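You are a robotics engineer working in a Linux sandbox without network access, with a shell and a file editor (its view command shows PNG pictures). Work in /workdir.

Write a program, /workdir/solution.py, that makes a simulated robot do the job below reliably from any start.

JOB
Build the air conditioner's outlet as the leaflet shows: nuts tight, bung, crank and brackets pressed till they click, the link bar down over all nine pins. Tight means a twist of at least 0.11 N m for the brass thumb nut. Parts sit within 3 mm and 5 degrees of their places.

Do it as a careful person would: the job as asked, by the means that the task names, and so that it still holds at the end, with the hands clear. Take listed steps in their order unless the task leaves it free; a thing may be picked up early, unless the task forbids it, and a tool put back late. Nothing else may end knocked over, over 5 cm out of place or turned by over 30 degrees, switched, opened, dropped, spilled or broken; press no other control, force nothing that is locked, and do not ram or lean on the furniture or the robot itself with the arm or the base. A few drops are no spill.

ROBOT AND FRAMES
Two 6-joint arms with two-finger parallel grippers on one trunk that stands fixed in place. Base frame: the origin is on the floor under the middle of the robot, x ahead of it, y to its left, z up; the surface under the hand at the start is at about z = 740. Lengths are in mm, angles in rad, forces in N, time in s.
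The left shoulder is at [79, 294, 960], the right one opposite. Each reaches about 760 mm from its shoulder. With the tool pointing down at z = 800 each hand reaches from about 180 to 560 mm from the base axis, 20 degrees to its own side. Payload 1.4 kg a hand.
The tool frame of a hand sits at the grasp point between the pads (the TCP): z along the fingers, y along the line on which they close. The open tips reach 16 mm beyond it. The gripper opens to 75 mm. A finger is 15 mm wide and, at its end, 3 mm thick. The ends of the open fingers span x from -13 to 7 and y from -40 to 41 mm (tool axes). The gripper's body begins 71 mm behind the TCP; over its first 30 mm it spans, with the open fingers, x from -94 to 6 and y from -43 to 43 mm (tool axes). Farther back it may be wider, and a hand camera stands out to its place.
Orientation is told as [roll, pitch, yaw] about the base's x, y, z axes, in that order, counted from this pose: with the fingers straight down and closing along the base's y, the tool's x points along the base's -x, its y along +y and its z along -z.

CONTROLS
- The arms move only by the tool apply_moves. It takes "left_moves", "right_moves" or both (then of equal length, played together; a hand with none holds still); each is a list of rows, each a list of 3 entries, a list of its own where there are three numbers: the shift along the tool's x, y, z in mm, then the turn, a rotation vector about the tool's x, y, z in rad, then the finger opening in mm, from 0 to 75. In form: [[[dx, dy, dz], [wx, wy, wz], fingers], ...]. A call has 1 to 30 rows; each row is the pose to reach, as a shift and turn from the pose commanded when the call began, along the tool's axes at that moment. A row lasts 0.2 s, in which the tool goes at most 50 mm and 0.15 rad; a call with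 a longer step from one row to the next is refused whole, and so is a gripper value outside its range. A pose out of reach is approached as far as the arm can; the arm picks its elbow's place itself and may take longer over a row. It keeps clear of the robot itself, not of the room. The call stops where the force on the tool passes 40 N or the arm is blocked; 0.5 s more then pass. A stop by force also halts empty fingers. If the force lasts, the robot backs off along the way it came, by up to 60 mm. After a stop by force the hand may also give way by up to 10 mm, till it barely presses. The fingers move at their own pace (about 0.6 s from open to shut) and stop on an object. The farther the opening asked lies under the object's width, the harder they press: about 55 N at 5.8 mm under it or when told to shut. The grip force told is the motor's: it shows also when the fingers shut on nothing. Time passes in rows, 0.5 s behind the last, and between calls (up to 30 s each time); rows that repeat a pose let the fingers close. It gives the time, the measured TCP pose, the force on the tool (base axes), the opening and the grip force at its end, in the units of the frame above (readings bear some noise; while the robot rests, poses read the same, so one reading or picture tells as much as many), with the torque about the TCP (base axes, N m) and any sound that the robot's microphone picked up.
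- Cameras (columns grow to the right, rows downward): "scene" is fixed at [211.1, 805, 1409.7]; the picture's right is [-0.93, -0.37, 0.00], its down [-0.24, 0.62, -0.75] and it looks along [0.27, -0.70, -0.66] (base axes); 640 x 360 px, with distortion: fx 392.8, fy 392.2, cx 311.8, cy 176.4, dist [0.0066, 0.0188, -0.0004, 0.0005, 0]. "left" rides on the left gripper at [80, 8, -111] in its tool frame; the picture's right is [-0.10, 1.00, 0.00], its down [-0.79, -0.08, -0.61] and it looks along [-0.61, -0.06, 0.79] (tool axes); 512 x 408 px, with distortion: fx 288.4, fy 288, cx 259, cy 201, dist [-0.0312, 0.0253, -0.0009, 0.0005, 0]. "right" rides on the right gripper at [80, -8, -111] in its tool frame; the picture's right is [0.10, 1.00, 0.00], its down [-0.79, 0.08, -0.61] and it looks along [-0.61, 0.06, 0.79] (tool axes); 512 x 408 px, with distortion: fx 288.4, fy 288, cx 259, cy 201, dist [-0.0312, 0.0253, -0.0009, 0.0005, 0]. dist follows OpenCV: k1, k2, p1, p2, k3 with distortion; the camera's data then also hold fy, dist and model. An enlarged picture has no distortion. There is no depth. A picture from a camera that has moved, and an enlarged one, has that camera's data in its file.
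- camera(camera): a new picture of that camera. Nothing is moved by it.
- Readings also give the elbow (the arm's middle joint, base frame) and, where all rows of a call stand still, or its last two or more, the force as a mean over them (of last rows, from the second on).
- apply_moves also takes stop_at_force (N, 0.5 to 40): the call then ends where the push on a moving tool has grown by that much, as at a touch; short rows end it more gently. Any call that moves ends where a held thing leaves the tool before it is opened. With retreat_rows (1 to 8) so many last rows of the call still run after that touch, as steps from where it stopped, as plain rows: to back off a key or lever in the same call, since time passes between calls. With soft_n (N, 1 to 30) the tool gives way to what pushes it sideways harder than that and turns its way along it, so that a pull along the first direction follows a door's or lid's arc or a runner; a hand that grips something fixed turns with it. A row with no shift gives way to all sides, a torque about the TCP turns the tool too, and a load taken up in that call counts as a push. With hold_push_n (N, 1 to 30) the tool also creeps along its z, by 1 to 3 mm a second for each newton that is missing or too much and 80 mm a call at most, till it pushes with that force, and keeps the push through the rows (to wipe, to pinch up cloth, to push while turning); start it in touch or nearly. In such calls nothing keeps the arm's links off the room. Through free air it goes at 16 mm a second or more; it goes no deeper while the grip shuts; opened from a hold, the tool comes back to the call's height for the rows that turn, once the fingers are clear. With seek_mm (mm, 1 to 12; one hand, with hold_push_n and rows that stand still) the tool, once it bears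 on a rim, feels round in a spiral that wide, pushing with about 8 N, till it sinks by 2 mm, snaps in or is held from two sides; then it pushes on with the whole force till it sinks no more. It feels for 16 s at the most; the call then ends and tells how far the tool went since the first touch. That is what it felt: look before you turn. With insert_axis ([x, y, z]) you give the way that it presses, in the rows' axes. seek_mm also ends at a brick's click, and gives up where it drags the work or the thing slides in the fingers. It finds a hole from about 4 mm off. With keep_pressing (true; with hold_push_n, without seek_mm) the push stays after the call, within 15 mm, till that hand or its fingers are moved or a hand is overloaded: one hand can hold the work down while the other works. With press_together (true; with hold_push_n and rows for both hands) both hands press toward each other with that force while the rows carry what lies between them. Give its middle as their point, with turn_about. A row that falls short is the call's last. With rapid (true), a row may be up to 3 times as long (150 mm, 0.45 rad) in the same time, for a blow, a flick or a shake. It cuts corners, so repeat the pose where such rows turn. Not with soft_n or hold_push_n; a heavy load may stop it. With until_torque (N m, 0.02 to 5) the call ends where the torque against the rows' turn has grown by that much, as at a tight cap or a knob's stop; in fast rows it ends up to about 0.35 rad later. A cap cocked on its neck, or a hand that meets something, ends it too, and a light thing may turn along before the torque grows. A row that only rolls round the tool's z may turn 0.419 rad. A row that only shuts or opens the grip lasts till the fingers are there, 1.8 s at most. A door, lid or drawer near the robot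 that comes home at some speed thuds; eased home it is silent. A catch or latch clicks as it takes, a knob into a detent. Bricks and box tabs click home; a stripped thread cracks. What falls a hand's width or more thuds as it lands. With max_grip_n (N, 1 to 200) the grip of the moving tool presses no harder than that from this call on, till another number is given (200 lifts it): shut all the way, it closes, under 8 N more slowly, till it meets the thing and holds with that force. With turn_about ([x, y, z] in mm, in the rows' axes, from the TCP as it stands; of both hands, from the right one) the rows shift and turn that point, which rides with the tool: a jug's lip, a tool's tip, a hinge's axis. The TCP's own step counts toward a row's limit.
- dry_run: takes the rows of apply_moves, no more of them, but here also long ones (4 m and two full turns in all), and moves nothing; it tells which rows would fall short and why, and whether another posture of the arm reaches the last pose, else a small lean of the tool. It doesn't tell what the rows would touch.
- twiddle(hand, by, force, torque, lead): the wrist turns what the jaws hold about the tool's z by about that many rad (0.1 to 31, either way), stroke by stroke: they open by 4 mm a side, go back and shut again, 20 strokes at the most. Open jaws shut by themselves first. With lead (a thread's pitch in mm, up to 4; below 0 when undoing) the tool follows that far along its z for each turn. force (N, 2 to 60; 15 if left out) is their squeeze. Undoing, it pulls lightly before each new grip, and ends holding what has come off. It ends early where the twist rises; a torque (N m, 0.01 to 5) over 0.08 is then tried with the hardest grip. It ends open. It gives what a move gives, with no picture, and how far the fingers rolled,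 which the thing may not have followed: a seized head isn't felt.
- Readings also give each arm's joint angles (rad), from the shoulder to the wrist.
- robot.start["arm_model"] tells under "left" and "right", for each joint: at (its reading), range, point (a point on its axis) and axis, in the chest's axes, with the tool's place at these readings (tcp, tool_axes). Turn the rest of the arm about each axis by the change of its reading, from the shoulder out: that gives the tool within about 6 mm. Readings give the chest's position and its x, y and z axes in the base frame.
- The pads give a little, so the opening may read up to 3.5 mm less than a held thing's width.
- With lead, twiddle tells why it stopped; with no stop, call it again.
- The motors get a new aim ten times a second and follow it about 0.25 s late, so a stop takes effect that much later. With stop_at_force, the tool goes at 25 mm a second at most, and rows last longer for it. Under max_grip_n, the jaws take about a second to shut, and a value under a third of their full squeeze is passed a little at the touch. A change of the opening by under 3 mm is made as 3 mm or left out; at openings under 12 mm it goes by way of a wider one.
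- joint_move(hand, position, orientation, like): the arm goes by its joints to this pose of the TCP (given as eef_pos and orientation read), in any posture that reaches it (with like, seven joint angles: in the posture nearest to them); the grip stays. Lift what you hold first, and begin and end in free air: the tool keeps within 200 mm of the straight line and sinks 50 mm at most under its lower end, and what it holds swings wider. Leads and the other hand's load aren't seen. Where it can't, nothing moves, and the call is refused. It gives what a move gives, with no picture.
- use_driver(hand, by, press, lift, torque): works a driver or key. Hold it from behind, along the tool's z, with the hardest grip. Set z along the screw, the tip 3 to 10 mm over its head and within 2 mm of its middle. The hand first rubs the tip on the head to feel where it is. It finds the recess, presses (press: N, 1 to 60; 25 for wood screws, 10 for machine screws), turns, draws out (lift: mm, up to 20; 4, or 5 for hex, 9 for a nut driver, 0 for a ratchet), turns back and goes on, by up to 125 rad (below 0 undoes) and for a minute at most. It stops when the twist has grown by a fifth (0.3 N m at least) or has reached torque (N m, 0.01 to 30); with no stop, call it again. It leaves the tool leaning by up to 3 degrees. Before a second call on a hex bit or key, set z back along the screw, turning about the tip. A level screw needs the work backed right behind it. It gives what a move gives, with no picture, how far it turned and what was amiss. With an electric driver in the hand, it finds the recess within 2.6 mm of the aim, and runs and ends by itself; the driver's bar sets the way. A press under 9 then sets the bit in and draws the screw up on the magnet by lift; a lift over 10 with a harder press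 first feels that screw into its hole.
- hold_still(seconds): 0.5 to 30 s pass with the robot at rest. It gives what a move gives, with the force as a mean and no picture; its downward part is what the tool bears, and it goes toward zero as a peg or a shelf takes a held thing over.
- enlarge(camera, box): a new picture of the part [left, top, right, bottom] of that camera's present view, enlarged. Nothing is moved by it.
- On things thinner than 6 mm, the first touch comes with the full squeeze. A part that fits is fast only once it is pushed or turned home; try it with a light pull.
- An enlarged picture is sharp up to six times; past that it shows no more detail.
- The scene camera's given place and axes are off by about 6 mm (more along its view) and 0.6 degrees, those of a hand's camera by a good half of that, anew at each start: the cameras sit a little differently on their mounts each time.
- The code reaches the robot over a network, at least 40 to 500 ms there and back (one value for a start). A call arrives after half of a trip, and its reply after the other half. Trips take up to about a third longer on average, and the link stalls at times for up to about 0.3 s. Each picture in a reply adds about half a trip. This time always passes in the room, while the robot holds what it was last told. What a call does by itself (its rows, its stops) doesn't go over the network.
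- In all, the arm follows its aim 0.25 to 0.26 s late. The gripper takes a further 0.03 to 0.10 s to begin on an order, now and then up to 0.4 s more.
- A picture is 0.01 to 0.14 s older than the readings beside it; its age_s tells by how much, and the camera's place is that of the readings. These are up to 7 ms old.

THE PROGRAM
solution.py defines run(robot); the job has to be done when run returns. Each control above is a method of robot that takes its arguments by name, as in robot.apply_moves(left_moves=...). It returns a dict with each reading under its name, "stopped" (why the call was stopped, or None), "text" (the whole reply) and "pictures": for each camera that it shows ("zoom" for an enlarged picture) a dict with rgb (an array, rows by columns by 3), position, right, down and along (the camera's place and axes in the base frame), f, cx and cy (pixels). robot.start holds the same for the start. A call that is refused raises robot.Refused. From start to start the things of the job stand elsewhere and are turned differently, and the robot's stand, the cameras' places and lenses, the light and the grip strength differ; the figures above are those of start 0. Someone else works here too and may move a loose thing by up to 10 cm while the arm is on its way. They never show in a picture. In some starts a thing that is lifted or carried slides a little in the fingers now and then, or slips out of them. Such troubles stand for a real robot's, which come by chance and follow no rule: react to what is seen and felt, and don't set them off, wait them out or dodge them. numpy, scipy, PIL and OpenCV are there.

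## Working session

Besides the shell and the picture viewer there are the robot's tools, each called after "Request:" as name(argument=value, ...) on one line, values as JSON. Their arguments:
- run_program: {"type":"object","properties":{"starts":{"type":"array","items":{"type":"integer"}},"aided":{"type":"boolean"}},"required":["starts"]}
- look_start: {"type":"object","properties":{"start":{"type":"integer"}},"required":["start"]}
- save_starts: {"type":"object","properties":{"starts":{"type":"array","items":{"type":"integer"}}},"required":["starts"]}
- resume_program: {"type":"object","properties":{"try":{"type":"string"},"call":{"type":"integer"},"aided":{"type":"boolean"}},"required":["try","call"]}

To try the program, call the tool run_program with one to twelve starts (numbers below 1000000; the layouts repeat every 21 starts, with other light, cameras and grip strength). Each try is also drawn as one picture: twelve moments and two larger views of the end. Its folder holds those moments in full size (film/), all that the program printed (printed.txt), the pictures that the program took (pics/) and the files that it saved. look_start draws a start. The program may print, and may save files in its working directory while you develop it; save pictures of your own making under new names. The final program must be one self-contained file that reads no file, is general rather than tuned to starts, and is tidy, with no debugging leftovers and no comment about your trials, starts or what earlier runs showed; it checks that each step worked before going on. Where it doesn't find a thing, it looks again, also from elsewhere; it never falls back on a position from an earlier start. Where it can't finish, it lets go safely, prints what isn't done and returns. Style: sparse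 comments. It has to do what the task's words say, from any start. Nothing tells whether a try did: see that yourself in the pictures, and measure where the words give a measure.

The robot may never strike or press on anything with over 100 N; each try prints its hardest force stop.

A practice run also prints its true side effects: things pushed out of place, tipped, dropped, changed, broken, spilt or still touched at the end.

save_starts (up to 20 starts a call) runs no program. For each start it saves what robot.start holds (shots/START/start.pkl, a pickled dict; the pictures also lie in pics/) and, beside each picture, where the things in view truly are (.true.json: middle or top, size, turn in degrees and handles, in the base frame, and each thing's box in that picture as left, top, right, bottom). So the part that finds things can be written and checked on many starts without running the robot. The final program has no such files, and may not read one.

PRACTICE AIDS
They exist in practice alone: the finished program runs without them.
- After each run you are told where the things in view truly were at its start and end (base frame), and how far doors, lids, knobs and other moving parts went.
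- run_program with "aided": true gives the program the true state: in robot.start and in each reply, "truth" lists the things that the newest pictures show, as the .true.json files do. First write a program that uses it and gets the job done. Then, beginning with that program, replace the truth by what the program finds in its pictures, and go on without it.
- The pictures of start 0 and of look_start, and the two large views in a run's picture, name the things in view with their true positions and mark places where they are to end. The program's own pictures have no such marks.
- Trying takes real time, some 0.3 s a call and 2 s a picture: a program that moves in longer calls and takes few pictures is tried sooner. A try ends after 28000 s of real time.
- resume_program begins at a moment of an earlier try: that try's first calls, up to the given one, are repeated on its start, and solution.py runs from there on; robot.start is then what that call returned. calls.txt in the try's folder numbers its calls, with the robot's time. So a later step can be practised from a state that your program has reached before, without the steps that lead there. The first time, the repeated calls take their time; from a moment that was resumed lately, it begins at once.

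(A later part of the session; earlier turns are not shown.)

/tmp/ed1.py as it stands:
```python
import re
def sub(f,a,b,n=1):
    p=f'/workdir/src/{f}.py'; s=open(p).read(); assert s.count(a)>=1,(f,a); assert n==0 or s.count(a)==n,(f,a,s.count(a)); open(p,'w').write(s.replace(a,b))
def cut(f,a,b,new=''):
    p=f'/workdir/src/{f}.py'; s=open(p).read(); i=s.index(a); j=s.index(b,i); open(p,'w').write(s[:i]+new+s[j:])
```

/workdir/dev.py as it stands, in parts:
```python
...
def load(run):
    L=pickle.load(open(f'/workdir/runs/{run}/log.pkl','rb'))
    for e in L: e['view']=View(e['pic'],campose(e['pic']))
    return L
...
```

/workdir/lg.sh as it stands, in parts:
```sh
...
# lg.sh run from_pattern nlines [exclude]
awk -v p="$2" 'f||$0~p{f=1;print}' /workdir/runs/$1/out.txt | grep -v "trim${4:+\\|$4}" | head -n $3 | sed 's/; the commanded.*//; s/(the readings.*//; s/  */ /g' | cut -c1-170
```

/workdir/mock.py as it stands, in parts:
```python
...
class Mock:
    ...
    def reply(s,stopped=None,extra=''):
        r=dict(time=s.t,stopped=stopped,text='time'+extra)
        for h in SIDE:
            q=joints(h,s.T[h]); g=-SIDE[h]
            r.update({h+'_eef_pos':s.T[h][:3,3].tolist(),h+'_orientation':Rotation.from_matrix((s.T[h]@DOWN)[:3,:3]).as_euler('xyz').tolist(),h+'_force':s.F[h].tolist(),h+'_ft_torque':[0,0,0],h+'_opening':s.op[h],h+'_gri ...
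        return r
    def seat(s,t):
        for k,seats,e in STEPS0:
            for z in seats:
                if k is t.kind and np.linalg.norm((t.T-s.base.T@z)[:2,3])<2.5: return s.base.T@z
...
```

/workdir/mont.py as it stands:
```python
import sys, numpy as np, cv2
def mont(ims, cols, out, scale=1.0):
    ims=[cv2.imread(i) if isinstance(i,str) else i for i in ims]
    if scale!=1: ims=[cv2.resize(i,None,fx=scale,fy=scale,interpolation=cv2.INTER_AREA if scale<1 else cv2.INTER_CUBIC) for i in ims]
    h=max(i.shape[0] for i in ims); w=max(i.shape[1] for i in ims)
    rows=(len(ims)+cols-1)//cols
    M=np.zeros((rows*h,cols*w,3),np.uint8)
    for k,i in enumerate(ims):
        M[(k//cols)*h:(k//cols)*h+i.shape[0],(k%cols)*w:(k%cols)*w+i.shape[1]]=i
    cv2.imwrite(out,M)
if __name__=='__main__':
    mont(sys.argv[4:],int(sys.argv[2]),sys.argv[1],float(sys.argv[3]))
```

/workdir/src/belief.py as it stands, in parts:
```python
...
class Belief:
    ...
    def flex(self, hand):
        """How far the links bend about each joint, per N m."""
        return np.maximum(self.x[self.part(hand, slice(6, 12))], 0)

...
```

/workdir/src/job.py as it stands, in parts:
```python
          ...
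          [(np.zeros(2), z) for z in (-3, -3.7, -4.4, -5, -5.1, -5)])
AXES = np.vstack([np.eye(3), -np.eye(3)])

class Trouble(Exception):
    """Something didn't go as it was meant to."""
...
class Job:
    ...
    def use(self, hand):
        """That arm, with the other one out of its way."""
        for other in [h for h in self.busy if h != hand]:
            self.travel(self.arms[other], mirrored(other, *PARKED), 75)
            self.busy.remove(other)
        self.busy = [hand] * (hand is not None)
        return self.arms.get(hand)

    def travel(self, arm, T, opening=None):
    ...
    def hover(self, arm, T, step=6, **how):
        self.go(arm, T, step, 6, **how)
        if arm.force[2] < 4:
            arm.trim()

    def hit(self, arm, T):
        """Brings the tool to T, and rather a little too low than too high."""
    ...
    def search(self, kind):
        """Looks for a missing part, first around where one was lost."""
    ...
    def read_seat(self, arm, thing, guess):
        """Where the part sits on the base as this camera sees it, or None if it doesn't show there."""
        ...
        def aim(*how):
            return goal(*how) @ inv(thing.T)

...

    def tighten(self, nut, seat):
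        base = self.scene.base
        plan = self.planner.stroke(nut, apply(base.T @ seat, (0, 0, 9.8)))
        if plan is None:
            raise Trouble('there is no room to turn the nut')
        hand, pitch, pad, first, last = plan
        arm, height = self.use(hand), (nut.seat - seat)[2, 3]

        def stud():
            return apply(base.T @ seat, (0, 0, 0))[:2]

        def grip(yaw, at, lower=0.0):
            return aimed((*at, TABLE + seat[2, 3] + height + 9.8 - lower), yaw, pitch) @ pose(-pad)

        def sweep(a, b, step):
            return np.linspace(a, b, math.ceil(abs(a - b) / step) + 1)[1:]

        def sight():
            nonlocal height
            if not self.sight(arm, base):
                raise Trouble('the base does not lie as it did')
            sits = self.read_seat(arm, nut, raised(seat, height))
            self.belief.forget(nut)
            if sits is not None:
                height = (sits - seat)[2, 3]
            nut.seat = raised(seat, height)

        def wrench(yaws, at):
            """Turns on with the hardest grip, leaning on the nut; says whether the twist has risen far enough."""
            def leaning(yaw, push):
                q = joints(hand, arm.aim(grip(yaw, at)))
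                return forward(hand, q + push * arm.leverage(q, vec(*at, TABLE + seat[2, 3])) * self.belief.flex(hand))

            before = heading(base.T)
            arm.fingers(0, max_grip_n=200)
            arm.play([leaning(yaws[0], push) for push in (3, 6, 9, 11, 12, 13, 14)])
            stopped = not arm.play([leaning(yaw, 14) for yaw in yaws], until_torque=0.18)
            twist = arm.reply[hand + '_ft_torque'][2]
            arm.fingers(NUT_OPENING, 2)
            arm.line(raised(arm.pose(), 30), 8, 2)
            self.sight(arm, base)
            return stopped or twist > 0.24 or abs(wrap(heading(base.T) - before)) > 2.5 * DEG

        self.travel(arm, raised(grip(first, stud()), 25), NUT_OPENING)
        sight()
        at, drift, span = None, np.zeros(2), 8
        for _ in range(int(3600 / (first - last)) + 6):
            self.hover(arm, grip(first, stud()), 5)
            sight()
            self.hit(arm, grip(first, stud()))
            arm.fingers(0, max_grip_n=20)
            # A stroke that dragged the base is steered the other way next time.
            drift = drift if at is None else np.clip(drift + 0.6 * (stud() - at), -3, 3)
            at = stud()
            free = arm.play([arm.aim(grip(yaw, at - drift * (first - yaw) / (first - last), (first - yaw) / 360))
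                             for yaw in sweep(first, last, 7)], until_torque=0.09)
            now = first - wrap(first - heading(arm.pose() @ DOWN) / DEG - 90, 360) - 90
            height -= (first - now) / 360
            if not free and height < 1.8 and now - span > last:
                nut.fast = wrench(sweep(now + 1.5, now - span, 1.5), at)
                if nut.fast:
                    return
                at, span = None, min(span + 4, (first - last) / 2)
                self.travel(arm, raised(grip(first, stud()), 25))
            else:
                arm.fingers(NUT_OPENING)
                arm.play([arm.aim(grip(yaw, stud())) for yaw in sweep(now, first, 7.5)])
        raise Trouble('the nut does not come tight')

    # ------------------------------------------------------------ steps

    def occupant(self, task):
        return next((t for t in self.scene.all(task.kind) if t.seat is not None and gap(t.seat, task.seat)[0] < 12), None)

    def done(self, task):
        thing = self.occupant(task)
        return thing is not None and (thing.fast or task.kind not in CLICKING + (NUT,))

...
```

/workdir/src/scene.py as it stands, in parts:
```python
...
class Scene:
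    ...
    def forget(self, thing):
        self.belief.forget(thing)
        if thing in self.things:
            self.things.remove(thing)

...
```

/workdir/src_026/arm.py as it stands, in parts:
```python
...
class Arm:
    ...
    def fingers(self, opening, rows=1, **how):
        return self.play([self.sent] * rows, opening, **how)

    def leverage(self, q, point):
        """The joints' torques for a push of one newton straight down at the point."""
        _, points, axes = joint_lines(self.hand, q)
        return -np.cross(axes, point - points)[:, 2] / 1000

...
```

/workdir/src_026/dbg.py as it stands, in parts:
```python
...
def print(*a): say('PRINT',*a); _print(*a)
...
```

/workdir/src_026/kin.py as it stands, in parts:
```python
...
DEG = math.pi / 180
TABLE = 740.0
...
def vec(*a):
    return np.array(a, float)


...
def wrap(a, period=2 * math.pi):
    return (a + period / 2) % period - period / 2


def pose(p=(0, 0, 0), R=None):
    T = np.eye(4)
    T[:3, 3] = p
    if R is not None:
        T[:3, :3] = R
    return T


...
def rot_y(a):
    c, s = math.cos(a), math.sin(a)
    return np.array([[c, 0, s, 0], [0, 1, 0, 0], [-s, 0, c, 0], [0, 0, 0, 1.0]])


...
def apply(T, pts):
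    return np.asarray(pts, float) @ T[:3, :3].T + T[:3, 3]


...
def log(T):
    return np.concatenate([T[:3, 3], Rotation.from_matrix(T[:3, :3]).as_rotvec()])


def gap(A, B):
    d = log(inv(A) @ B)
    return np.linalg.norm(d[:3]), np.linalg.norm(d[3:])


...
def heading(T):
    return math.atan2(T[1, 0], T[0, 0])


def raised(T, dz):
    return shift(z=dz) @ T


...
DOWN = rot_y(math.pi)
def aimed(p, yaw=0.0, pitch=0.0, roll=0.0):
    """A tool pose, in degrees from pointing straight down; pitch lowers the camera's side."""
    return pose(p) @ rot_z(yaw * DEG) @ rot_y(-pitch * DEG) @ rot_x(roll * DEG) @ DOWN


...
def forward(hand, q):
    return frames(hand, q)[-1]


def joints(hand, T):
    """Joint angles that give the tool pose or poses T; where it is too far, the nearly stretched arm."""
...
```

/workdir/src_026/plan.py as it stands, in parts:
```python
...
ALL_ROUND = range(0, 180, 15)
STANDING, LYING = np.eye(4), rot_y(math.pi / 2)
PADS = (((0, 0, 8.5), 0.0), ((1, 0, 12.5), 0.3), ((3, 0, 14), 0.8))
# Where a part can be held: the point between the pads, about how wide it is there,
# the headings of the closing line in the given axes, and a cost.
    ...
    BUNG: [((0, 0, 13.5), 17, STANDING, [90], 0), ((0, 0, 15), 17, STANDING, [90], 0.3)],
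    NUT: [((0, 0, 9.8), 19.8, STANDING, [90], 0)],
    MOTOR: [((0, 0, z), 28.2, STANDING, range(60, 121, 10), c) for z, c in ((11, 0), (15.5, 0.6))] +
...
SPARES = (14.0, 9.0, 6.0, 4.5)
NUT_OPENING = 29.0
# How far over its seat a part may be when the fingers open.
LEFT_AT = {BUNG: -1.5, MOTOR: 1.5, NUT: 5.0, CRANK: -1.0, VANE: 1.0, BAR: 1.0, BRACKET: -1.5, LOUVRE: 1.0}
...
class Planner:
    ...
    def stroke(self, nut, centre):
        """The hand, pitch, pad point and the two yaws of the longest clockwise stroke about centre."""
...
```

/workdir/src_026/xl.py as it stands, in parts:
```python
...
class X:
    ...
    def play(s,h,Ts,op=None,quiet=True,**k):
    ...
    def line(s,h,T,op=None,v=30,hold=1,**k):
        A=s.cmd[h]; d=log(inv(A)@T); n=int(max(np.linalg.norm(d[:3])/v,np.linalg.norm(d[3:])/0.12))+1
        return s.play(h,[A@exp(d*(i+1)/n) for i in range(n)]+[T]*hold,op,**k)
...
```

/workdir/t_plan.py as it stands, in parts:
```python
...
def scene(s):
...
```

```bash
cd /workdir; awk 'NR>=528 && NR<=547' runs/026_start62/out.txt | sed 's/; the commanded.*//; s/(the readings.*//; s/  */ /g' | cut -c1-200; sed -n '608,622p' runs/026_start62/calls.txt | tr '\n' ';'; echo; awk '/FIT nut/{n++} n==1' runs/026_start44/out.txt | grep -v "trim\|misfit" | tail -48| sed 's/; the commanded.*//; s/(the readings.*//; s/  */ /g' | cut -c1-200
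```

```text
1279 c597 measure nut [184. 13.3 24.3] [ 0.3 -0.9 0. ] ray [5.9 2.8 7.5] base [522. 91.1] -92.8
1288 c599 ! r F [-2.7 -0.1 -0.1] M [-0.04, 0.04, -0.04] z782.4 w 18.0 stopped in row 25 (right hand): the torque grew by the amount asked
1288 c599 turn {'until_torque': 0.09} False 26 F [-2.7 -0.1 -0.1] M [-0.04, 0.04, -0.04] w 18.0 16.1 yaw-56
1295 c602 turn {'until_torque': 0.18} True 7 F [9. 3.9 3.6] M [0.0, 0.33, 0.17] w 17.5 50.4 yaw-62
1298 c605 v189 see base 0.98/133 s1 [ 1.5 1.1 0.5 0.1 -0.1 -0.4] 
1306 c607 trim [-0.4 -0.7 -0.2] 0.8
1309 c608 trim [0.2 0.5 0.4] 0.4
1309 c609 v190 see base 0.95/156 s1 [-1.3 -0.4 -0.5 -0. 0.1 0.1] 
1309 c610 v191 see base 0.87/122 s1 [-0. 0.2 0.1 0. -0.1 0. ] 
1309 c610 v191 see nut 0.83/72 s0 [ 0.2 -0.1 0.2 -0.9 -0.3 -0. ] 
1309 c610 measure nut [184. 13.2 24. ] [ 0.3 -0.7 0. ] ray [5.9 2.9 7.5] base [521.5 91.6] -93.0
1319 c613 ! r F [-4.1 -2. 0.1] M [-0.08, -0.02, 0.03] z781.7 w 18.0 stopped in row 13 (right hand): the torque grew by the amount asked
1319 c613 turn {'until_torque': 0.09} False 26 F [-4.1 -2. 0.1] M [-0.08, -0.02, 0.03] w 18.0 16.1 yaw28
1325 c616 ! r F [ 0.3 -0.3 -0.5] M [0.01, -0.03, -0.03] z781.8 w 17.5 stopped in row 6 (right hand): the torque grew by the amount asked
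1325 c616 turn {'until_torque': 0.18} False 9 F [ 0.3 -0.3 -0.5] M [0.01, -0.03, -0.03] w 17.5 53.4 yaw23
1328 c619 v192 see base 0.28/217 s0 [-1. 0.2 -0.1 -0. 0. 0. ] BAD
1339 c621 trim [-0.7 0.6 -1.9] 0.2
1339 c622 v193 see base 0.96/165 s1 [ 0.3 0.1 0. -0.1 -0.1 0.1] 
1339 c622 FITTED nut base [558.1 87.5 740. ] y-105 t0
1339 c622 FIT crank [158. 13. 25.6] cpu167
608 1309.2 s apply_moves;609 1309.4 s camera;610 1310.0 s enlarge;611 1312.1 s apply_moves;612 1314.0 s apply_moves;613 1319.0 s apply_moves;614 1319.9 s apply_moves;615 1322.0 s apply_moves;616 1324.8 s apply_moves;617 1326.0 s apply_moves;618 1327.9 s apply_moves;619 1328.1 s camera;620 1336.3 s apply_moves;621 1339.0 s apply_moves;622 1339.2 s camera;
 759 c321 v110 see base 0.78/163 s21 [-23.4 -1.4 1. -0.1 -0. -7.3] 
 759 c322 v111 see base 0.63/71 s3 [ 0.1 0.5 0.5 0.1 -0. 0. ] 
 759 c322 v111 see nut 0.97/62 s0 [ 0.4 -0.5 1.3 -0.6 -0.1 0.1] 
 759 c322 measure nut [132.3 13.3 25.7] [ 0.2 -0.5 0. ] ray [5.7 5.1 6.5] base [544.3 16.8] -99.3
 789 c328 turn {'until_torque': 0.09} True 25 F [-6.6 -3.8 0.5] M [-0.03, -0.01, 0.02] w 0.8 0.1 yaw-65
 798 c332 v112 see base 0.83/185 s9 [-19.5 -8.3 -0.9 -0.1 0. -2.5] 
 798 c333 v113 see base 0.94/84 s4 [ 0.5 0.2 0.1 -0. -0. -0.1] 
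 798 c333 v113 see nut 0.97/61 s0 [ 0.1 0.1 -0.3 -0.8 -0. -0.1] 
 798 c333 measure nut [131.9 13.1 25. ] [ 0.2 -0.6 -0. ] ray [5.3 4.7 7.1] base [525.1 8.9] -101.9
 824 c339 turn {'until_torque': 0.09} True 25 F [-4.6 -2.1 0.1] M [0.05, -0.01, 0.04] w 0.0 25.8 yaw-64
 833 c343 v114 see base 0.82/235 s11 [-14.7 -15.5 -0.7 -0. -0.1 -3.5] 
 833 c344 v115 see base 0.81/90 s3 [ 0.3 0.1 -0.1 -0. -0.1 -0.1] 
 833 c344 v115 see nut 0.95/69 s0 [ 0.2 0.1 0.6 -0.8 -0.3 -0.1] 
 833 c344 measure nut [131.8 13.1 25.1] [ 0.4 -0.6 -0. ] ray [4.8 4.9 7.3] base [510.1 -6.5] -105.5
 860 c350 turn {'until_torque': 0.09} True 25 F [-5. -2.1 1.9] M [-0.05, 0.0, -0.05] w 0.0 0.0 yaw-64
 869 c354 v116 see base 0.65/203 s2 [-5.4 1.3 -0.6 -0.1 -0. -1.7] 
 869 c355 v117 see base 0.49/51 s4 [ 0.4 -0.4 0.6 0. -0.1 0. ] BAD
 869 c355 v117 see nut 0.15/58 s0 [-0.4 -0.2 0.4 0.2 -0.1 0. ] BAD
 869 c355 measure nut None ray [5.9 4.2 6.9] base [504.8 -4.9] -107.2
 893 c361 turn {'until_torque': 0.09} True 25 F [ 5.6 1. -1.2] M [0.0, 0.04, 0.08] w 0.0 44.5 yaw-64
 902 c365 v118 see base 0.59/206 s1 [-0.2 -1.6 0. -0. 0. 0.4] BAD
 912 c368 v119 see base 1.00/168 s0 [-0.3 -0. -0.3 -0. 0. -0. ] 
 912 c368 PRINT again: the base does not lie as it did
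 912 c368 stroke ('right', 0, array([ 3., 0., 14.]), np.float64(112.5), np.float64(-67.5))
 920 c371 v120 see base 0.98/269 s4 [ 0.7 0.7 -0.5 0.3 0.1 -0.1] 
 920 c372 v121 see base 0.91/73 s3 [ 0.3 0.2 0.1 -0. -0.2 -0. ] 
 920 c372 v121 see nut 0.90/64 s0 [ 0. 0.2 0.2 -0.7 -0.1 -0.2] 
 920 c372 measure nut [131.8 13. 24.8] [ 0.3 -0.5 -0. ] ray [3.4 2.7 9. ] base [496.8 -33.5] -106.9
 925 c374 v122 see base 0.88/256 s1 [-0.3 0.2 0. 0.1 0.1 0. ] 
 925 c375 v123 see base 0.92/60 s3 [ 0.4 0.1 0.2 -0. -0.1 -0. ] 
 925 c375 v123 see nut 0.92/64 s0 [ 0.2 0.2 0.1 -0.8 -0.4 -0.2] 
 925 c375 measure nut [131.8 13.1 24.9] [ 0.5 -0.5 -0. ] ray [3.8 3.2 8.7] base [496.5 -33.4] -106.9
 938 c378 turn {'until_torque': 0.09} True 26 F [ 2.6 1.5 -0.4] M [-0.02, -0.05, 0.05] w 18.1 16.4 yaw-67
 948 c382 v124 see base 0.91/260 s1 [ 0.2 -0.4 0.1 0. 0.1 0.1] 
 948 c383 v125 see base 0.95/65 s3 [ 0.4 0.1 0.3 -0. -0.1 -0.1] 
 948 c383 v125 see nut 0.91/65 s0 [ 0.2 -0. 0.4 -0.9 -0.3 0.1] 
 948 c383 measure nut [132. 13.2 24.8] [ 0.4 -0.6 0. ] ray [3.9 3.1 8.7] base [496.8 -33.7] -106.9
 961 c386 turn {'until_torque': 0.09} True 26 F [-5.6 -1.2 0.6] M [0.05, -0.09, 0.06] w 17.8 16.9 yaw-67
 970 c390 v126 see base 0.93/258 s2 [-0.4 0.4 -0.4 0. 0.1 0.2] 
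 970 c391 v127 see base 0.95/64 s2 [ 0.3 0.2 0. -0. -0.1 -0. ] 
 970 c391 v127 see nut 0.87/64 s0 [ 0.1 0.2 -0.3 -0.8 -0.3 0.2] 
 970 c391 measure nut [131.8 13.1 24. ] [ 0.4 -0.6 0. ] ray [3.9 3.1 8.7] base [496.8 -33.2] -106.7
 989 c397 ! r F [-3.1 -0.2 -0.1] M [0.05, 0.01, -0.06] z786.2 w 17.8 stopped in row 20 (right hand): the torque grew by the amount asked
 989 c397 turn {'until_torque': 0.09} False 26 F [-3.1 -0.2 -0.1] M [0.05, 0.01, -0.06] w 17.8 16.6 yaw-20
 996 c400 ! r F [1.7 0.1 0.2] M [-0.01, 0.01, -0.01] z786.4 w 17.3 stopped in row 7 (right hand): the torque grew by the amount asked
 996 c400 turn {'until_torque': 0.18} False 7 F [1.7 0.1 0.2] M [-0.01, 0.01, -0.01] w 17.3 57.4 yaw-24
1000 c403 v128 see base 0.98/166 s0 [ 0.4 0.2 0.1 0. 0. -0. ] 
1000 c403 FITTED nut base [497.2 -33. 739.9] y-107 t0
```

```bash
cd /workdir; awk '/FIT nut/{n++} n==1' runs/026_start44/out.txt | grep -v "misfit" | head -n -50 | tail -62| sed 's/; the commanded.*//; s/(the readings.*//; s/  */ /g' | cut -c1-200
```

```text
 509 c226 trim [1. 0.2 1.1] 0.3
 509 c227 v92 see base 0.99/170 s3 [ 0.5 2. 0.2 -0. 0.1 -0.3] 
 509 c228 v93 see base 0.99/72 s3 [ 0.2 0.5 0. -0. 0. -0. ] 
 509 c228 v93 see nut 0.94/77 s0 [ 0.2 -0.1 0.2 -0.6 0. 0.1] 
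 509 c228 measure nut [132. 13.2 28.4] [-0. -0.5 0. ] ray [6.8 2.1 7.1] base [569.3 11.3] -92.0
 521 c233 ! r F [-8.4 -3.6 -0.7] M [0.0, -0.06, -0.01] z786.7 w 23.0 stopped in row 1 (right hand): the force on the tool passed its limit at 40 N 
 528 c234 turn {'until_torque': 0.09} True 25 F [-10.8 -4.5 -2.6] M [0.02, -0.11, 0.04] w 18.1 16.8 yaw-65
 538 c237 trim [-0.9 0.3 1.1] 0.3
 538 c238 v94 see base 0.97/171 s4 [-2.3 0.9 -0.4 -0. 0.1 -0.3] 
 538 c239 v95 see base 0.99/78 s2 [ 0.1 0.6 -0.1 -0. -0. -0. ] 
 538 c239 v95 see nut 0.93/77 s0 [ 0.2 0. -0.1 -0.7 0. 0.1] 
 538 c239 measure nut [132. 13.1 27.8] [-0. -0.6 0. ] ray [6.7 2.2 7.1] base [567.4 12.5] -92.4
 556 c245 turn {'until_torque': 0.09} True 25 F [-9.4 -3.9 1.2] M [0.02, 0.1, 0.07] w 18.4 16.5 yaw-65
 566 c248 trim [ 0.2 -0.6 0.6] 0.4
 566 c249 v96 see base 0.99/169 s2 [-0.6 0.7 0.2 -0. 0.1 -0.2] 
 566 c250 v97 see base 1.00/74 s2 [ 0.2 0.4 0.1 -0. -0. -0. ] 
 566 c250 v97 see nut 0.89/78 s0 [ 0.2 -0. 0.2 -0.6 0. 0.1] 
 566 c250 measure nut [132. 13.2 27.6] [ 0. -0.5 0. ] ray [6.7 2.2 7.1] base [567. 13.4] -92.6
 578 c253 turn {'until_torque': 0.09} True 25 F [-7. -2.3 7.3] M [-0.04, 0.15, 0.05] w 18.9 16.9 yaw-66
 587 c256 trim [-1.6 -0.4 -2.7] 0.3
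 587 c257 v98 see base 0.96/173 s4 [ 1.3 0.1 0.1 -0. 0. 0.8] 
 587 c258 v99 see base 0.89/56 s0 [ 0. 0.1 -0. 0. 0. 0. ] 
 587 c258 v99 see nut 0.91/66 s0 [ 0.1 0.4 0.3 -0.7 -0. -0.1] 
 587 c258 measure nut [131.7 13.1 27.5] [ 0. -0.5 -0. ] ray [6.9 1.8 7. ] base [568.4 13.7] -91.7
 606 c264 turn {'until_torque': 0.09} True 25 F [-6.5 -2.9 3.5] M [-0.07, 0.15, 0.08] w 18.1 16.8 yaw-65
 615 c267 trim [ 0.7 -0. 1.4] 0.1
 615 c268 v100 see base 0.98/171 s5 [ 2.1 1.2 0.1 0. 0.1 -0.6] 
 615 c269 v101 see base 0.99/67 s2 [ 0.1 0.5 -0. -0. 0. -0. ] 
 615 c269 v101 see nut 0.90/77 s0 [ 0.3 -0.1 -0.1 -0.6 0. 0.1] 
 615 c269 measure nut [132. 13.3 26.8] [ 0. -0.5 0. ] ray [6.7 2. 7.1] base [570.8 15.2] -92.3
 635 c275 turn {'until_torque': 0.09} True 25 F [-7.1 -2.9 4.2] M [0.01, 0.23, 0.06] w 18.1 17.1 yaw-66
 644 c278 trim [ 0.6 -0.5 0.1] 0.2
 644 c279 v102 see base 0.97/175 s6 [-3.2 0.9 -0. -0. 0.1 -0.4] 
 644 c280 v103 see base 0.98/77 s2 [ 0.1 0.5 0.1 -0. -0. -0. ] 
 644 c280 v103 see nut 0.90/77 s0 [ 0.2 -0.1 0.1 -0.6 -0.1 0.1] 
 644 c280 measure nut [132. 13.2 26.4] [ 0.1 -0.5 0. ] ray [6.8 2.3 7. ] base [567.9 16.4] -92.7
 665 c286 turn {'until_torque': 0.09} True 25 F [-3.9 -1.5 14.2] M [-0.07, 0.31, 0.13] w 18.1 17.3 yaw-66
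 674 c289 trim [-1. -0.9 -1.5] 0.4
 674 c290 v104 see base 0.99/169 s1 [-0.6 1.3 0.1 -0. 0.1 0.2] 
 674 c291 v105 see base 0.97/64 s2 [ 0.1 0.5 0.1 -0. -0.1 -0. ] 
 674 c291 v105 see nut 0.94/78 s0 [ 0.2 -0. 0.2 -0.5 -0. 0.1] 
 674 c291 measure nut [132. 13.2 26.1] [ 0. -0.4 0. ] ray [6.8 2.1 7. ] base [567.3 17.9] -92.6
 691 c295 turn {'until_torque': 0.09} True 25 F [-8.7 -4.3 -0.4] M [-0.03, 0.0, 0.0] w 18.1 17.1 yaw-65
 700 c298 trim [-0.1 -0.1 0.4] 0.2
 700 c299 v106 see base 0.99/173 s4 [-1.9 -0.8 -0.7 -0. 0.1 -0.2] 
 700 c300 v107 see base 0.99/81 s3 [ 0.1 0.6 -0.2 -0. -0.1 -0. ] 
 700 c300 v107 see nut 0.94/77 s0 [ 0.2 -0.1 -0. -0.7 -0.1 0.1] 
 700 c300 measure nut [132.1 13.2 25.6] [ 0.1 -0.5 0. ] ray [6.7 2.3 7.1] base [565.8 17.5] -92.8
 719 c306 turn {'until_torque': 0.09} True 25 F [-5.4 -2.1 7.5] M [-0.09, 0.2, 0.06] w 18.1 16.8 yaw-66
 728 c310 v108 see base 0.97/169 s19 [ 1.8 -0.2 -1.6 -0. 0.1 0.9] 
 728 c311 v109 see base 0.94/62 s9 [ 0.1 0.6 -0.8 -0. -0.1 -0.1] 
 728 c311 v109 see nut 0.93/69 s0 [ 0.1 0.1 -0. -0.4 -0.1 -0.1] 
 728 c311 measure nut [131.9 13.1 25.1] [ 0.1 -0.4 -0. ] ray [6.5 1.6 7.4] base [568.1 17.7] -92.0
 750 c317 turn {'until_torque': 0.09} True 25 F [ 4. 1.1 -2.2] M [-0.05, -0.01, -0.01] w 0.0 44.2 yaw-65
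 759 c320 trim [-2. -0.8 -2.2] 0.6
 759 c321 v110 see base 0.78/163 s21 [-23.4 -1.4 1. -0.1 -0. -7.3] 
 759 c322 v111 see base 0.63/71 s3 [ 0.1 0.5 0.5 0.1 -0. 0. ] 
 759 c322 v111 see nut 0.97/62 s0 [ 0.4 -0.5 1.3 -0.6 -0.1 0.1] 
 759 c322 measure nut [132.3 13.3 25.7] [ 0.2 -0.5 0. ] ray [5.7 5.1 6.5] base [544.3 16.8] -99.3
 789 c328 turn {'until_torque': 0.09} True 25 F [-6.6 -3.8 0.5] M [-0.03, -0.01, 0.02] w 0.8 0.1 yaw-65
 798 c331 trim [1.9 1.3 1.5] 0.6
 798 c332 v112 see base 0.83/185 s9 [-19.5 -8.3 -0.9 -0.1 0. -2.5] 
```

```bash
cd /workdir; for r in runs/02[456]_start*; do echo "${r:5}: $(grep -h "turn {\|FITTED nut" $r/out.txt | python3 -c "
import sys,re
o=[]
for l in sys.stdin:
    if 'FITTED' in l: o.append('|'); continue
    m=re.search(r\"0\.(\d+)\} (\w+) (\d+) .*M \[.*, (.*)\] w (\S+) \S+ yaw(\S+)\",l)
    if m[1]=='18': o.append('W%s(%s)'%(m[2][0],m[4]))
    else: o.append('.' if m[2]=='True' and float(m[5])>16 else 'x' if float(m[5])<=16 else 's')
print(''.join(o))")"; done
```

```text
024_start20: 
024_start21: ............sWF(-0.08)|...........ssWT(0.3)|
024_start22: ............sWF(-0.02)|............sWT(0.31)|
024_start26: ............sWT(0.17)sWT(0.29)|............sWT(0.17)sWF(-0.01)|
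024_start27: ............sWT(0.14)sWF(-0.07)|...........sWT(0.19)sWF(-0.01)|
024_start29: ............sWF(-0.11)||
024_start30: ...............ssWF(-0.04)|...........sWF(-0.02)|
024_start33: ................sWF(-0.02)||
024_start34: ...........sWT(0.17)sWF(-0.02)|............sWT(0.21)sWF(-0.1)|
024_start36: .......................sWT(0.14)sWF(-0.06)|...................sWT(0.18)sWF(-0.04)|
024_start37: ............sWF(0.01)|............sWF(0.03)|
024_start39: ............sWF(-0.05)|...........sWT(0.18)sWT(0.1)sWF(0.02)|
025_start10: ...........ssWT(0.29)|............sWF(-0.06)|
025_start11: ...........sWT(0.27)|............sWF(-0.01)|
025_start14: .................sWF(-0.01)|.............sWF(-0.03)|
025_start17: .................sWT(0.19)sWF(0.0)|................sWF(-0.01)|
025_start19: ..............sWT(0.09)sWF(-0.01)|.............sWF(-0.06)|
025_start2: ............................sWT(0.07)|.......................sWT(0.08).sWF(-0.06)|
025_start20: .................sWT(0.24)sWF(-0.1)|.............sWT(0.18)sWF(-0.06)|
025_start3: ...............ssWF(-0.03)|............sWF(0.0)|
025_start4: ...............sWT(0.21)sWF(-0.01)|...........sWT(0.25)|
025_start7: ...............sWT(0.14)sWF(-0.02)|..............sWT(0.21)sWF(-0.05)|
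026_start42: ............sWT(0.17)sWF(-0.1)|............sWT(0.13)sWF(0.0)|
026_start44: ..........xxxxx..sWF(-0.01)|...........sWT(0.19)sWF(0.05)|
026_start45: ............sWT(0.17)sWF(-0.02)|............sWF(-0.02)|
026_start46: ............sWF(0.01)|............sWT(0.15)sWF(-0.04)|
026_start47: ............sWF(0.03)|............sWF(0.0)|
026_start49: ............sWT(0.29)|............sWT(0.24)sWF(-0.07)|
026_start51: ..............sWT(0.15)sWF(-0.04)|...........sWT(0.26)|
026_start54: ................sWF(0.01)|..............sWF(0.04)|
026_start57: .................sWT(0.14)sWF(0.07)|................sWF(0.01)|
026_start59: ..................sWF(0.04)|
026_start60: 
026_start62: ................sWT(0.24)sWT(0.24)sWF(-0.05)|...........sWT(0.17)sWF(-0.03)|
```

```bash
cd /workdir; grep -n "stroke\|haul\|shortfall" runs/026_start44/out.txt | head; sed -n '226,236p;309,320p' runs/026_start44/calls.txt | tr '\n' ';'; cd runs/026_start44; python ../../mont.py ../../v/a.jpg 3 1 v092.jpg v093.jpg v108.jpg v109.jpg v110.jpg v111.jpg
```

```text
50: 100 c51  shortfall 138
51: 100 c51  shortfall 0
52: 100 c51  shortfall 90
53: 100 c51  shortfall 90
54: 100 c51  haul 146 ('right', '[ 655.2 -188.2  764.5] y-178 t30', np.float64(18.0))
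119: 254 c107  shortfall 0
120: 254 c107  shortfall 0
244: 447 c202  stroke ('right', 15, array([ 1. ,  0. , 12.5]), np.float64(105.0), np.float64(-65.0))
345: 912 c368  stroke ('right', 0, array([ 3.,  0., 14.]), np.float64(112.5), np.float64(-67.5))
409:1044 c430  stroke ('right', 0, array([ 1. ,  0. , 12.5]), np.float64(107.5), np.float64(-72.5))
226 509.3 s apply_moves;227 509.6 s camera;228 510.6 s enlarge;229 513.2 s apply_moves;230 515.2 s apply_moves;231 517.3 s apply_moves;232 519.4 s apply_moves;233 520.6 s apply_moves;234 528.5 s apply_moves;235 529.7 s apply_moves;236 535.2 s apply_moves;309 728.4 s apply_moves;310 728.7 s camera;311 729.4 s enlarge;312 732.2 s apply_moves;313 734.3 s apply_moves;314 736.3 s apply_moves;315 738.4 s apply_moves;316 741.1 s apply_moves;317 749.7 s apply_moves;318 751.1 s apply_moves;319 756.6 s apply_moves;320 758.9 s apply_moves;
```

View /workdir/v/a.jpg

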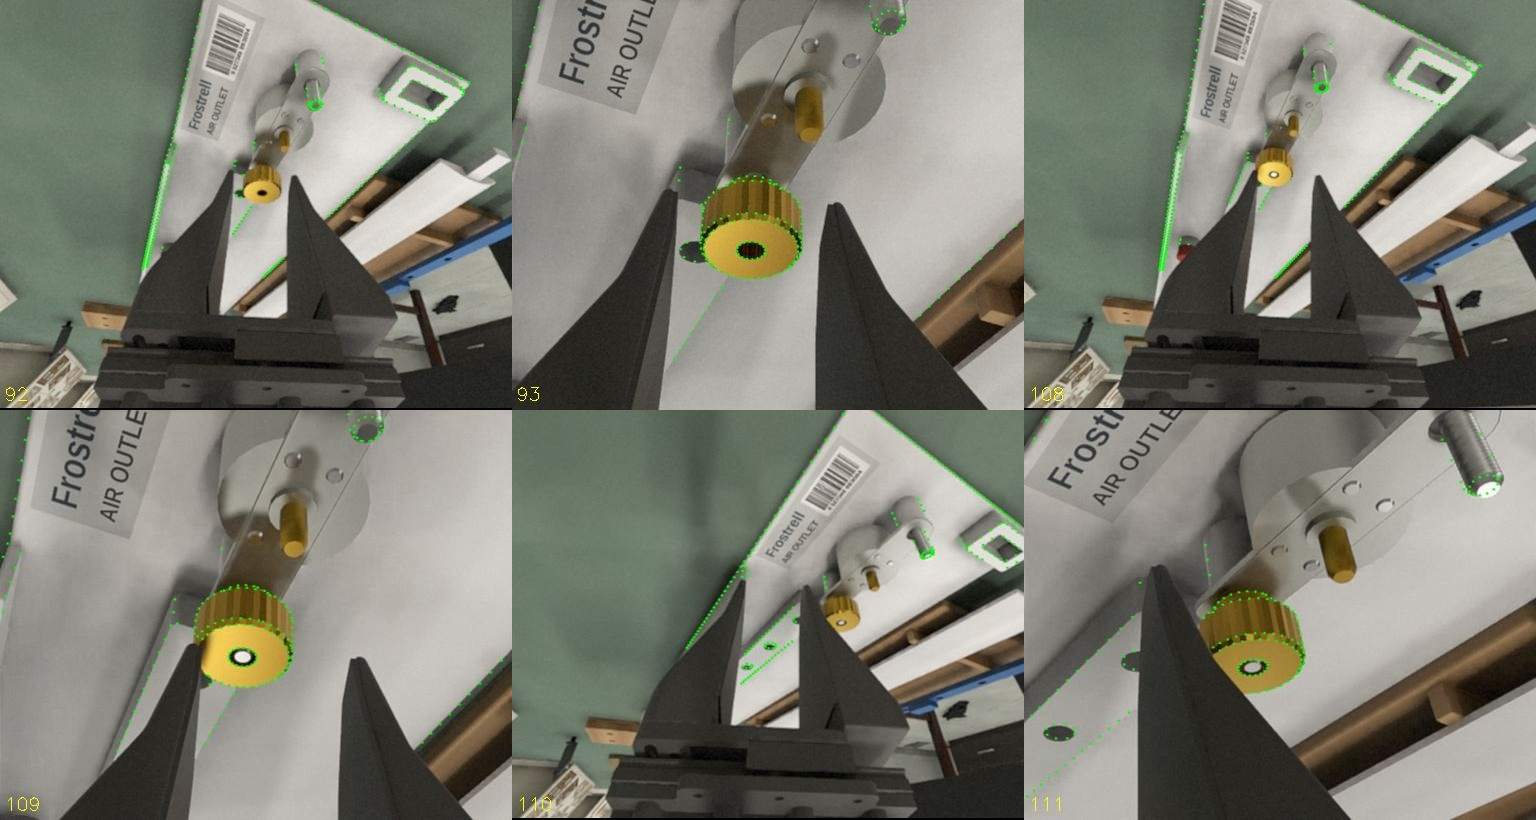

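```bash
cd /workdir; python - <<'E'
exec(open('/tmp/ed1.py').read())
cut('job','    def tighten(self','    # ------------------------------------------------------------ steps','''    def tighten(self, nut, seat):
        """Runs the nut down in light strokes, then draws it tight."""
        base = self.scene.base
        plan = self.planner.stroke(nut, apply(base.T @ seat, (0, 0, NUT_GRIP)))
        if plan is None:
            raise Trouble('there is no room to turn the nut')
        hand, pitch, pad, first, last = plan
        arm, height = self.use(hand), (nut.seat - seat)[2, 3]

        def stud():
            return (base.T @ seat)[:2, 3]

        def grip(yaw, at, lower=0.0):
            return aimed((*at, TABLE + seat[2, 3] + height + NUT_GRIP - lower), yaw, pitch) @ pose(-pad)

        def sweep(a, b, step):
            return np.linspace(a, b, math.ceil(abs(a - b) / step) + 1)[1:]

        def sight():
            nonlocal height
            if not self.sight(arm, base):
                raise Trouble('the base does not lie as it did')
            sits = self.read_seat(arm, nut, raised(seat, height))
            self.belief.forget(nut)
            if sits is not None:
                height = (sits - seat)[2, 3]
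            nut.seat = raised(seat, height)

        def let_go():
            arm.fingers(NUT_OPENING, 2)
            arm.line(raised(arm.pose(), 30), 8, 2)

        def seize(around):
            """Shuts the fingers lightly on the nut; they come down anew unless they are around it already."""
            for _ in range(3):
                if not around:
                    self.travel(arm, raised(grip(first, stud()), 25), NUT_OPENING)
                    sight()
                self.hover(arm, grip(first, stud()), 5)
                sight()
                if gap(arm.pose(), grip(first, stud()))[0] < 5:
                    self.hit(arm, grip(first, stud()))
                    if arm.fingers(0, max_grip_n=20) and 16.3 < arm.width < 20.5:
                        return
                let_go()
                around = False
            raise Trouble('the fingers did not close on the nut')

        def swung(since):
            return abs(wrap(heading(base.T) - since)) > 2.5 * DEG

        def wrench(yaws, at):
            """Turns on with the hardest grip, leaning on the nut to hold the base; says whether the twist has risen enough."""
            def leaning(yaw, push):
                q = joints(hand, arm.aim(grip(yaw, at)))
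                return forward(hand, q + push * arm.leverage(q, vec(*at, TABLE + seat[2, 3])) * self.belief.flex(hand))

            before = heading(base.T)
            arm.fingers(0, max_grip_n=200)
            arm.play([leaning(yaws[0], push) for push in (3, 6, 9, 11, 12, 13, 14)])
            arm.play([leaning(yaw, 14) for yaw in yaws], until_torque=TIGHT)
            tight = 'torque' in (arm.reply['stopped'] or '')
            let_go()
            self.sight(arm, base)
            return tight or swung(before)

        at, drift, facing, spans = None, np.zeros(2), heading(base.T), []
        for _ in range(int(3600 / (first - last)) + 8):
            seize(at is not None)
            if at is not None:
                # A stroke that dragged the base is steered the other way next time; one that swung it met a snug nut.
                drift = np.clip(drift + 0.6 * (stud() - at), -3, 3)
                spans = spans or list(WRENCHES) * bool(swung(facing) and height < SNUG_AT)
            at, facing, now = stud(), heading(base.T), first
            if not spans:
                free = arm.play([arm.aim(grip(yaw, at - drift * (first - yaw) / (first - last), (first - yaw) / 360))
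                                 for yaw in sweep(first, last, 7)], until_torque=TIGHT / 2)
                now = first - wrap(first - heading(arm.pose() @ DOWN) / DEG - 90, 360) - 90
                height -= (first - now) / 360
                spans = list(WRENCHES) * bool(not free and height < SNUG_AT)
            if spans and (now == first or now - spans[0] > last):
                nut.fast, at = wrench(sweep(now + 1.5, max(now - spans.pop(0), last), 1.5), at), None
                if nut.fast:
                    return
            else:
                arm.fingers(NUT_OPENING)
                arm.play([arm.aim(grip(yaw, stud())) for yaw in sweep(now, first, 7.5)])
        raise Trouble('the nut does not come tight')

''')
sub('job','''AXES = np.vstack''','''# A nut is drawn up to this twist, in turns of so many degrees, once it is no higher than this over its seat.
TIGHT, WRENCHES, SNUG_AT = 0.18, (11, 16, 24), 1.8
AXES = np.vstack''')
sub('plan','NUT_OPENING = 29.0\n','')
sub('plan',"NUT: [((0, 0, 9.8), 19.8,","NUT: [((0, 0, NUT_GRIP), 19.8,")
sub('plan',"STANDING, LYING = np.eye(4), rot_y(math.pi / 2)\n","STANDING, LYING = np.eye(4), rot_y(math.pi / 2)\nNUT_GRIP, NUT_OPENING = 9.8, 29.0\n")
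E
grep -h "stopped in row\|stopped" runs/026_start4[247]/out.txt | sed 's/.*w [0-9.]* //' | cut -c1-90 | sort | uniq -c | sort -rn | head; grep -n "stopped" mock.py | head; python - <<'E'
import pickle
L=pickle.load(open('/workdir/runs/008_start0/log.pkl','rb')); print(L[3]['read'].keys() if isinstance(L[3]['read'],dict) else type(L[3]['read']))
E
```

```text
     15 (right hand): the torque grew by the amount asked; the commanded pose is now the measured 
      1 3108 c1323 PRINT stopped: the vane could not be fitted
      1 1384 c734 PRINT again: the arm was stopped
      1 1364 c724 PRINT again: the arm was stopped
      1 (right hand): the force on the tool passed its limit at 40 N (the readings are from after 
28:    def reply(s,stopped=None,extra=''):
29:        r=dict(time=s.t,stopped=stopped,text='time'+extra)
58:                    if t.up<0: t.up=0; return s.reply('torque','\nstopped: torque')
65:                        say('MOCK drop'); t.T=shift(*t.T[:2,3],800)@rot_z(s.rng.random()*6)@t.kind.rests[min(1,len(t.kind.rests)-1)] if t.kind in SMALL else t.T; t.T=raised(t.T,s.floor(t)); s.held[h]=None; s.op[h]=0; return s.reply('left','\nstopped: the held thing left the tool')
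dict_keys(['stopped', 'time', 'left_eef_pos', 'left_orientation', 'left_force', 'left_mean force', 'left_ft_torque', 'left_opening', 'left_grip_force', 'left_joint angles', 'left_elbow', 'right_eef_pos', 'right_orientation', 'right_force', 'right_mean force', 'right_ft_torque', 'right_opening', 'right_grip_force', 'right_joint angles', 'right_elbow', "left joints allow a turn about the tool's z of", 'chest position', 'chest axes', 'truth'])
```

```bash
cd /workdir; python - <<'E'
exec(open('/tmp/ed1.py').read())
sub('job',"""tight = 'torque' in (arm.reply['stopped'] or '')""","""tight = 'torque grew' in arm.reply['text'] or arm.reply[hand + '_ft_torque'][2] > 1.5 * TIGHT""")
E
sed -i "s/'\\\\nstopped: torque'/'\\\\nstopped: the torque grew'/" mock.py; grep -c "torque grew" mock.py; grep -n "FIT\|PRINT" runs/026_start44/out.txt | sed -n '5,60p' | cut -c1-110; cat runs/026_start44/printed.txt | tail -30 | cut -c1-200
```

```text
1
207: 397 c174 FIT nut [132.   13.   23.3] cpu185
344: 912 c368 PRINT again: the base does not lie as it did
373:1000 c403 FITTED nut base [497.2 -33.  739.9] y-107 t0
374:1000 c403 FIT nut [184.   13.   23.3] cpu226
501:1346 c541 FITTED nut base [504.6 -33.8 739.8] y-109 t0
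502:1346 c541 FIT crank [158.   13.   25.6] cpu238
585:1471 c612 FITTED crank base [504.6 -34.  739.8] y-109 t0
586:1471 c612 FIT vane [-65.  13.   5.] cpu251
628:1536 c644 FITTED vane base [502.5 -34.5 739.7] y-109 t0
629:1536 c644 FIT vane [-105.   13.    5.] cpu263
673:1594 c676 FITTED vane base [503.3 -34.  739.7] y-109 t0
674:1594 c676 FIT vane [-145.   13.    5.] cpu275
713:1652 c706 FITTED vane base [503.8 -33.  739.7] y-109 t0
714:1652 c706 FIT vane [-185.   13.    5.] cpu287
737:1726 c724 PRINT again: the vane does not lie as it did
758:1758 c736 PRINT again: the vane is not where it seemed to be
798:1822 c767 FITTED vane base [504.4 -33.7 739.7] y-109 t0
799:1822 c767 FIT vane [95. 13.  5.] cpu362
869:1944 c825 FITTED vane base [503.4 -33.6 739.6] y-109 t0
870:1944 c825 FIT vane [55. 13.  5.] cpu381
911:2015 c857 FITTED vane base [502.4 -34.7 739.6] y-109 t0
912:2015 c857 FIT vane [15. 13.  5.] cpu395
977:2126 c911 FITTED vane base [501.8 -35.3 739.6] y-109 t0
978:2126 c911 FIT vane [-25.  13.   5.] cpu418
999:2163 c924 PRINT again: the vane is not where it seemed to be
1053:2274 c973 PRINT again: no vane is to be seen
1108:2392 c1023 PRINT again: no vane is to be seen
1163:2511 c1073 PRINT again: no vane is to be seen
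1218:2631 c1123 PRINT again: no vane is to be seen
1273:2750 c1173 PRINT again: no vane is to be seen
1328:2870 c1223 PRINT again: no vane is to be seen
1383:2990 c1273 PRINT again: no vane is to be seen
1438:3108 c1323 PRINT again: no vane is to be seen
1439:3108 c1323 PRINT stopped: the vane could not be fitted
1440:3108 c1323 PRINT not done: vane
1441:3108 c1323 PRINT not done: link bar
1442:3108 c1323 PRINT not done: bracket
1443:3108 c1323 PRINT not done: bracket
1444:3108 c1323 PRINT not done: louvre
again: the base does not lie as it did
again: the vane does not lie as it did
again: the vane is not where it seemed to be
again: the vane is not where it seemed to be
again: no vane is to be seen
again: no vane is to be seen
again: no vane is to be seen
again: no vane is to be seen
again: no vane is to be seen
again: no vane is to be seen
again: no vane is to be seen
again: no vane is to be seen
stopped: the vane could not be fitted
not done: vane
not done: link bar
not done: bracket
not done: bracket
not done: louvre
```

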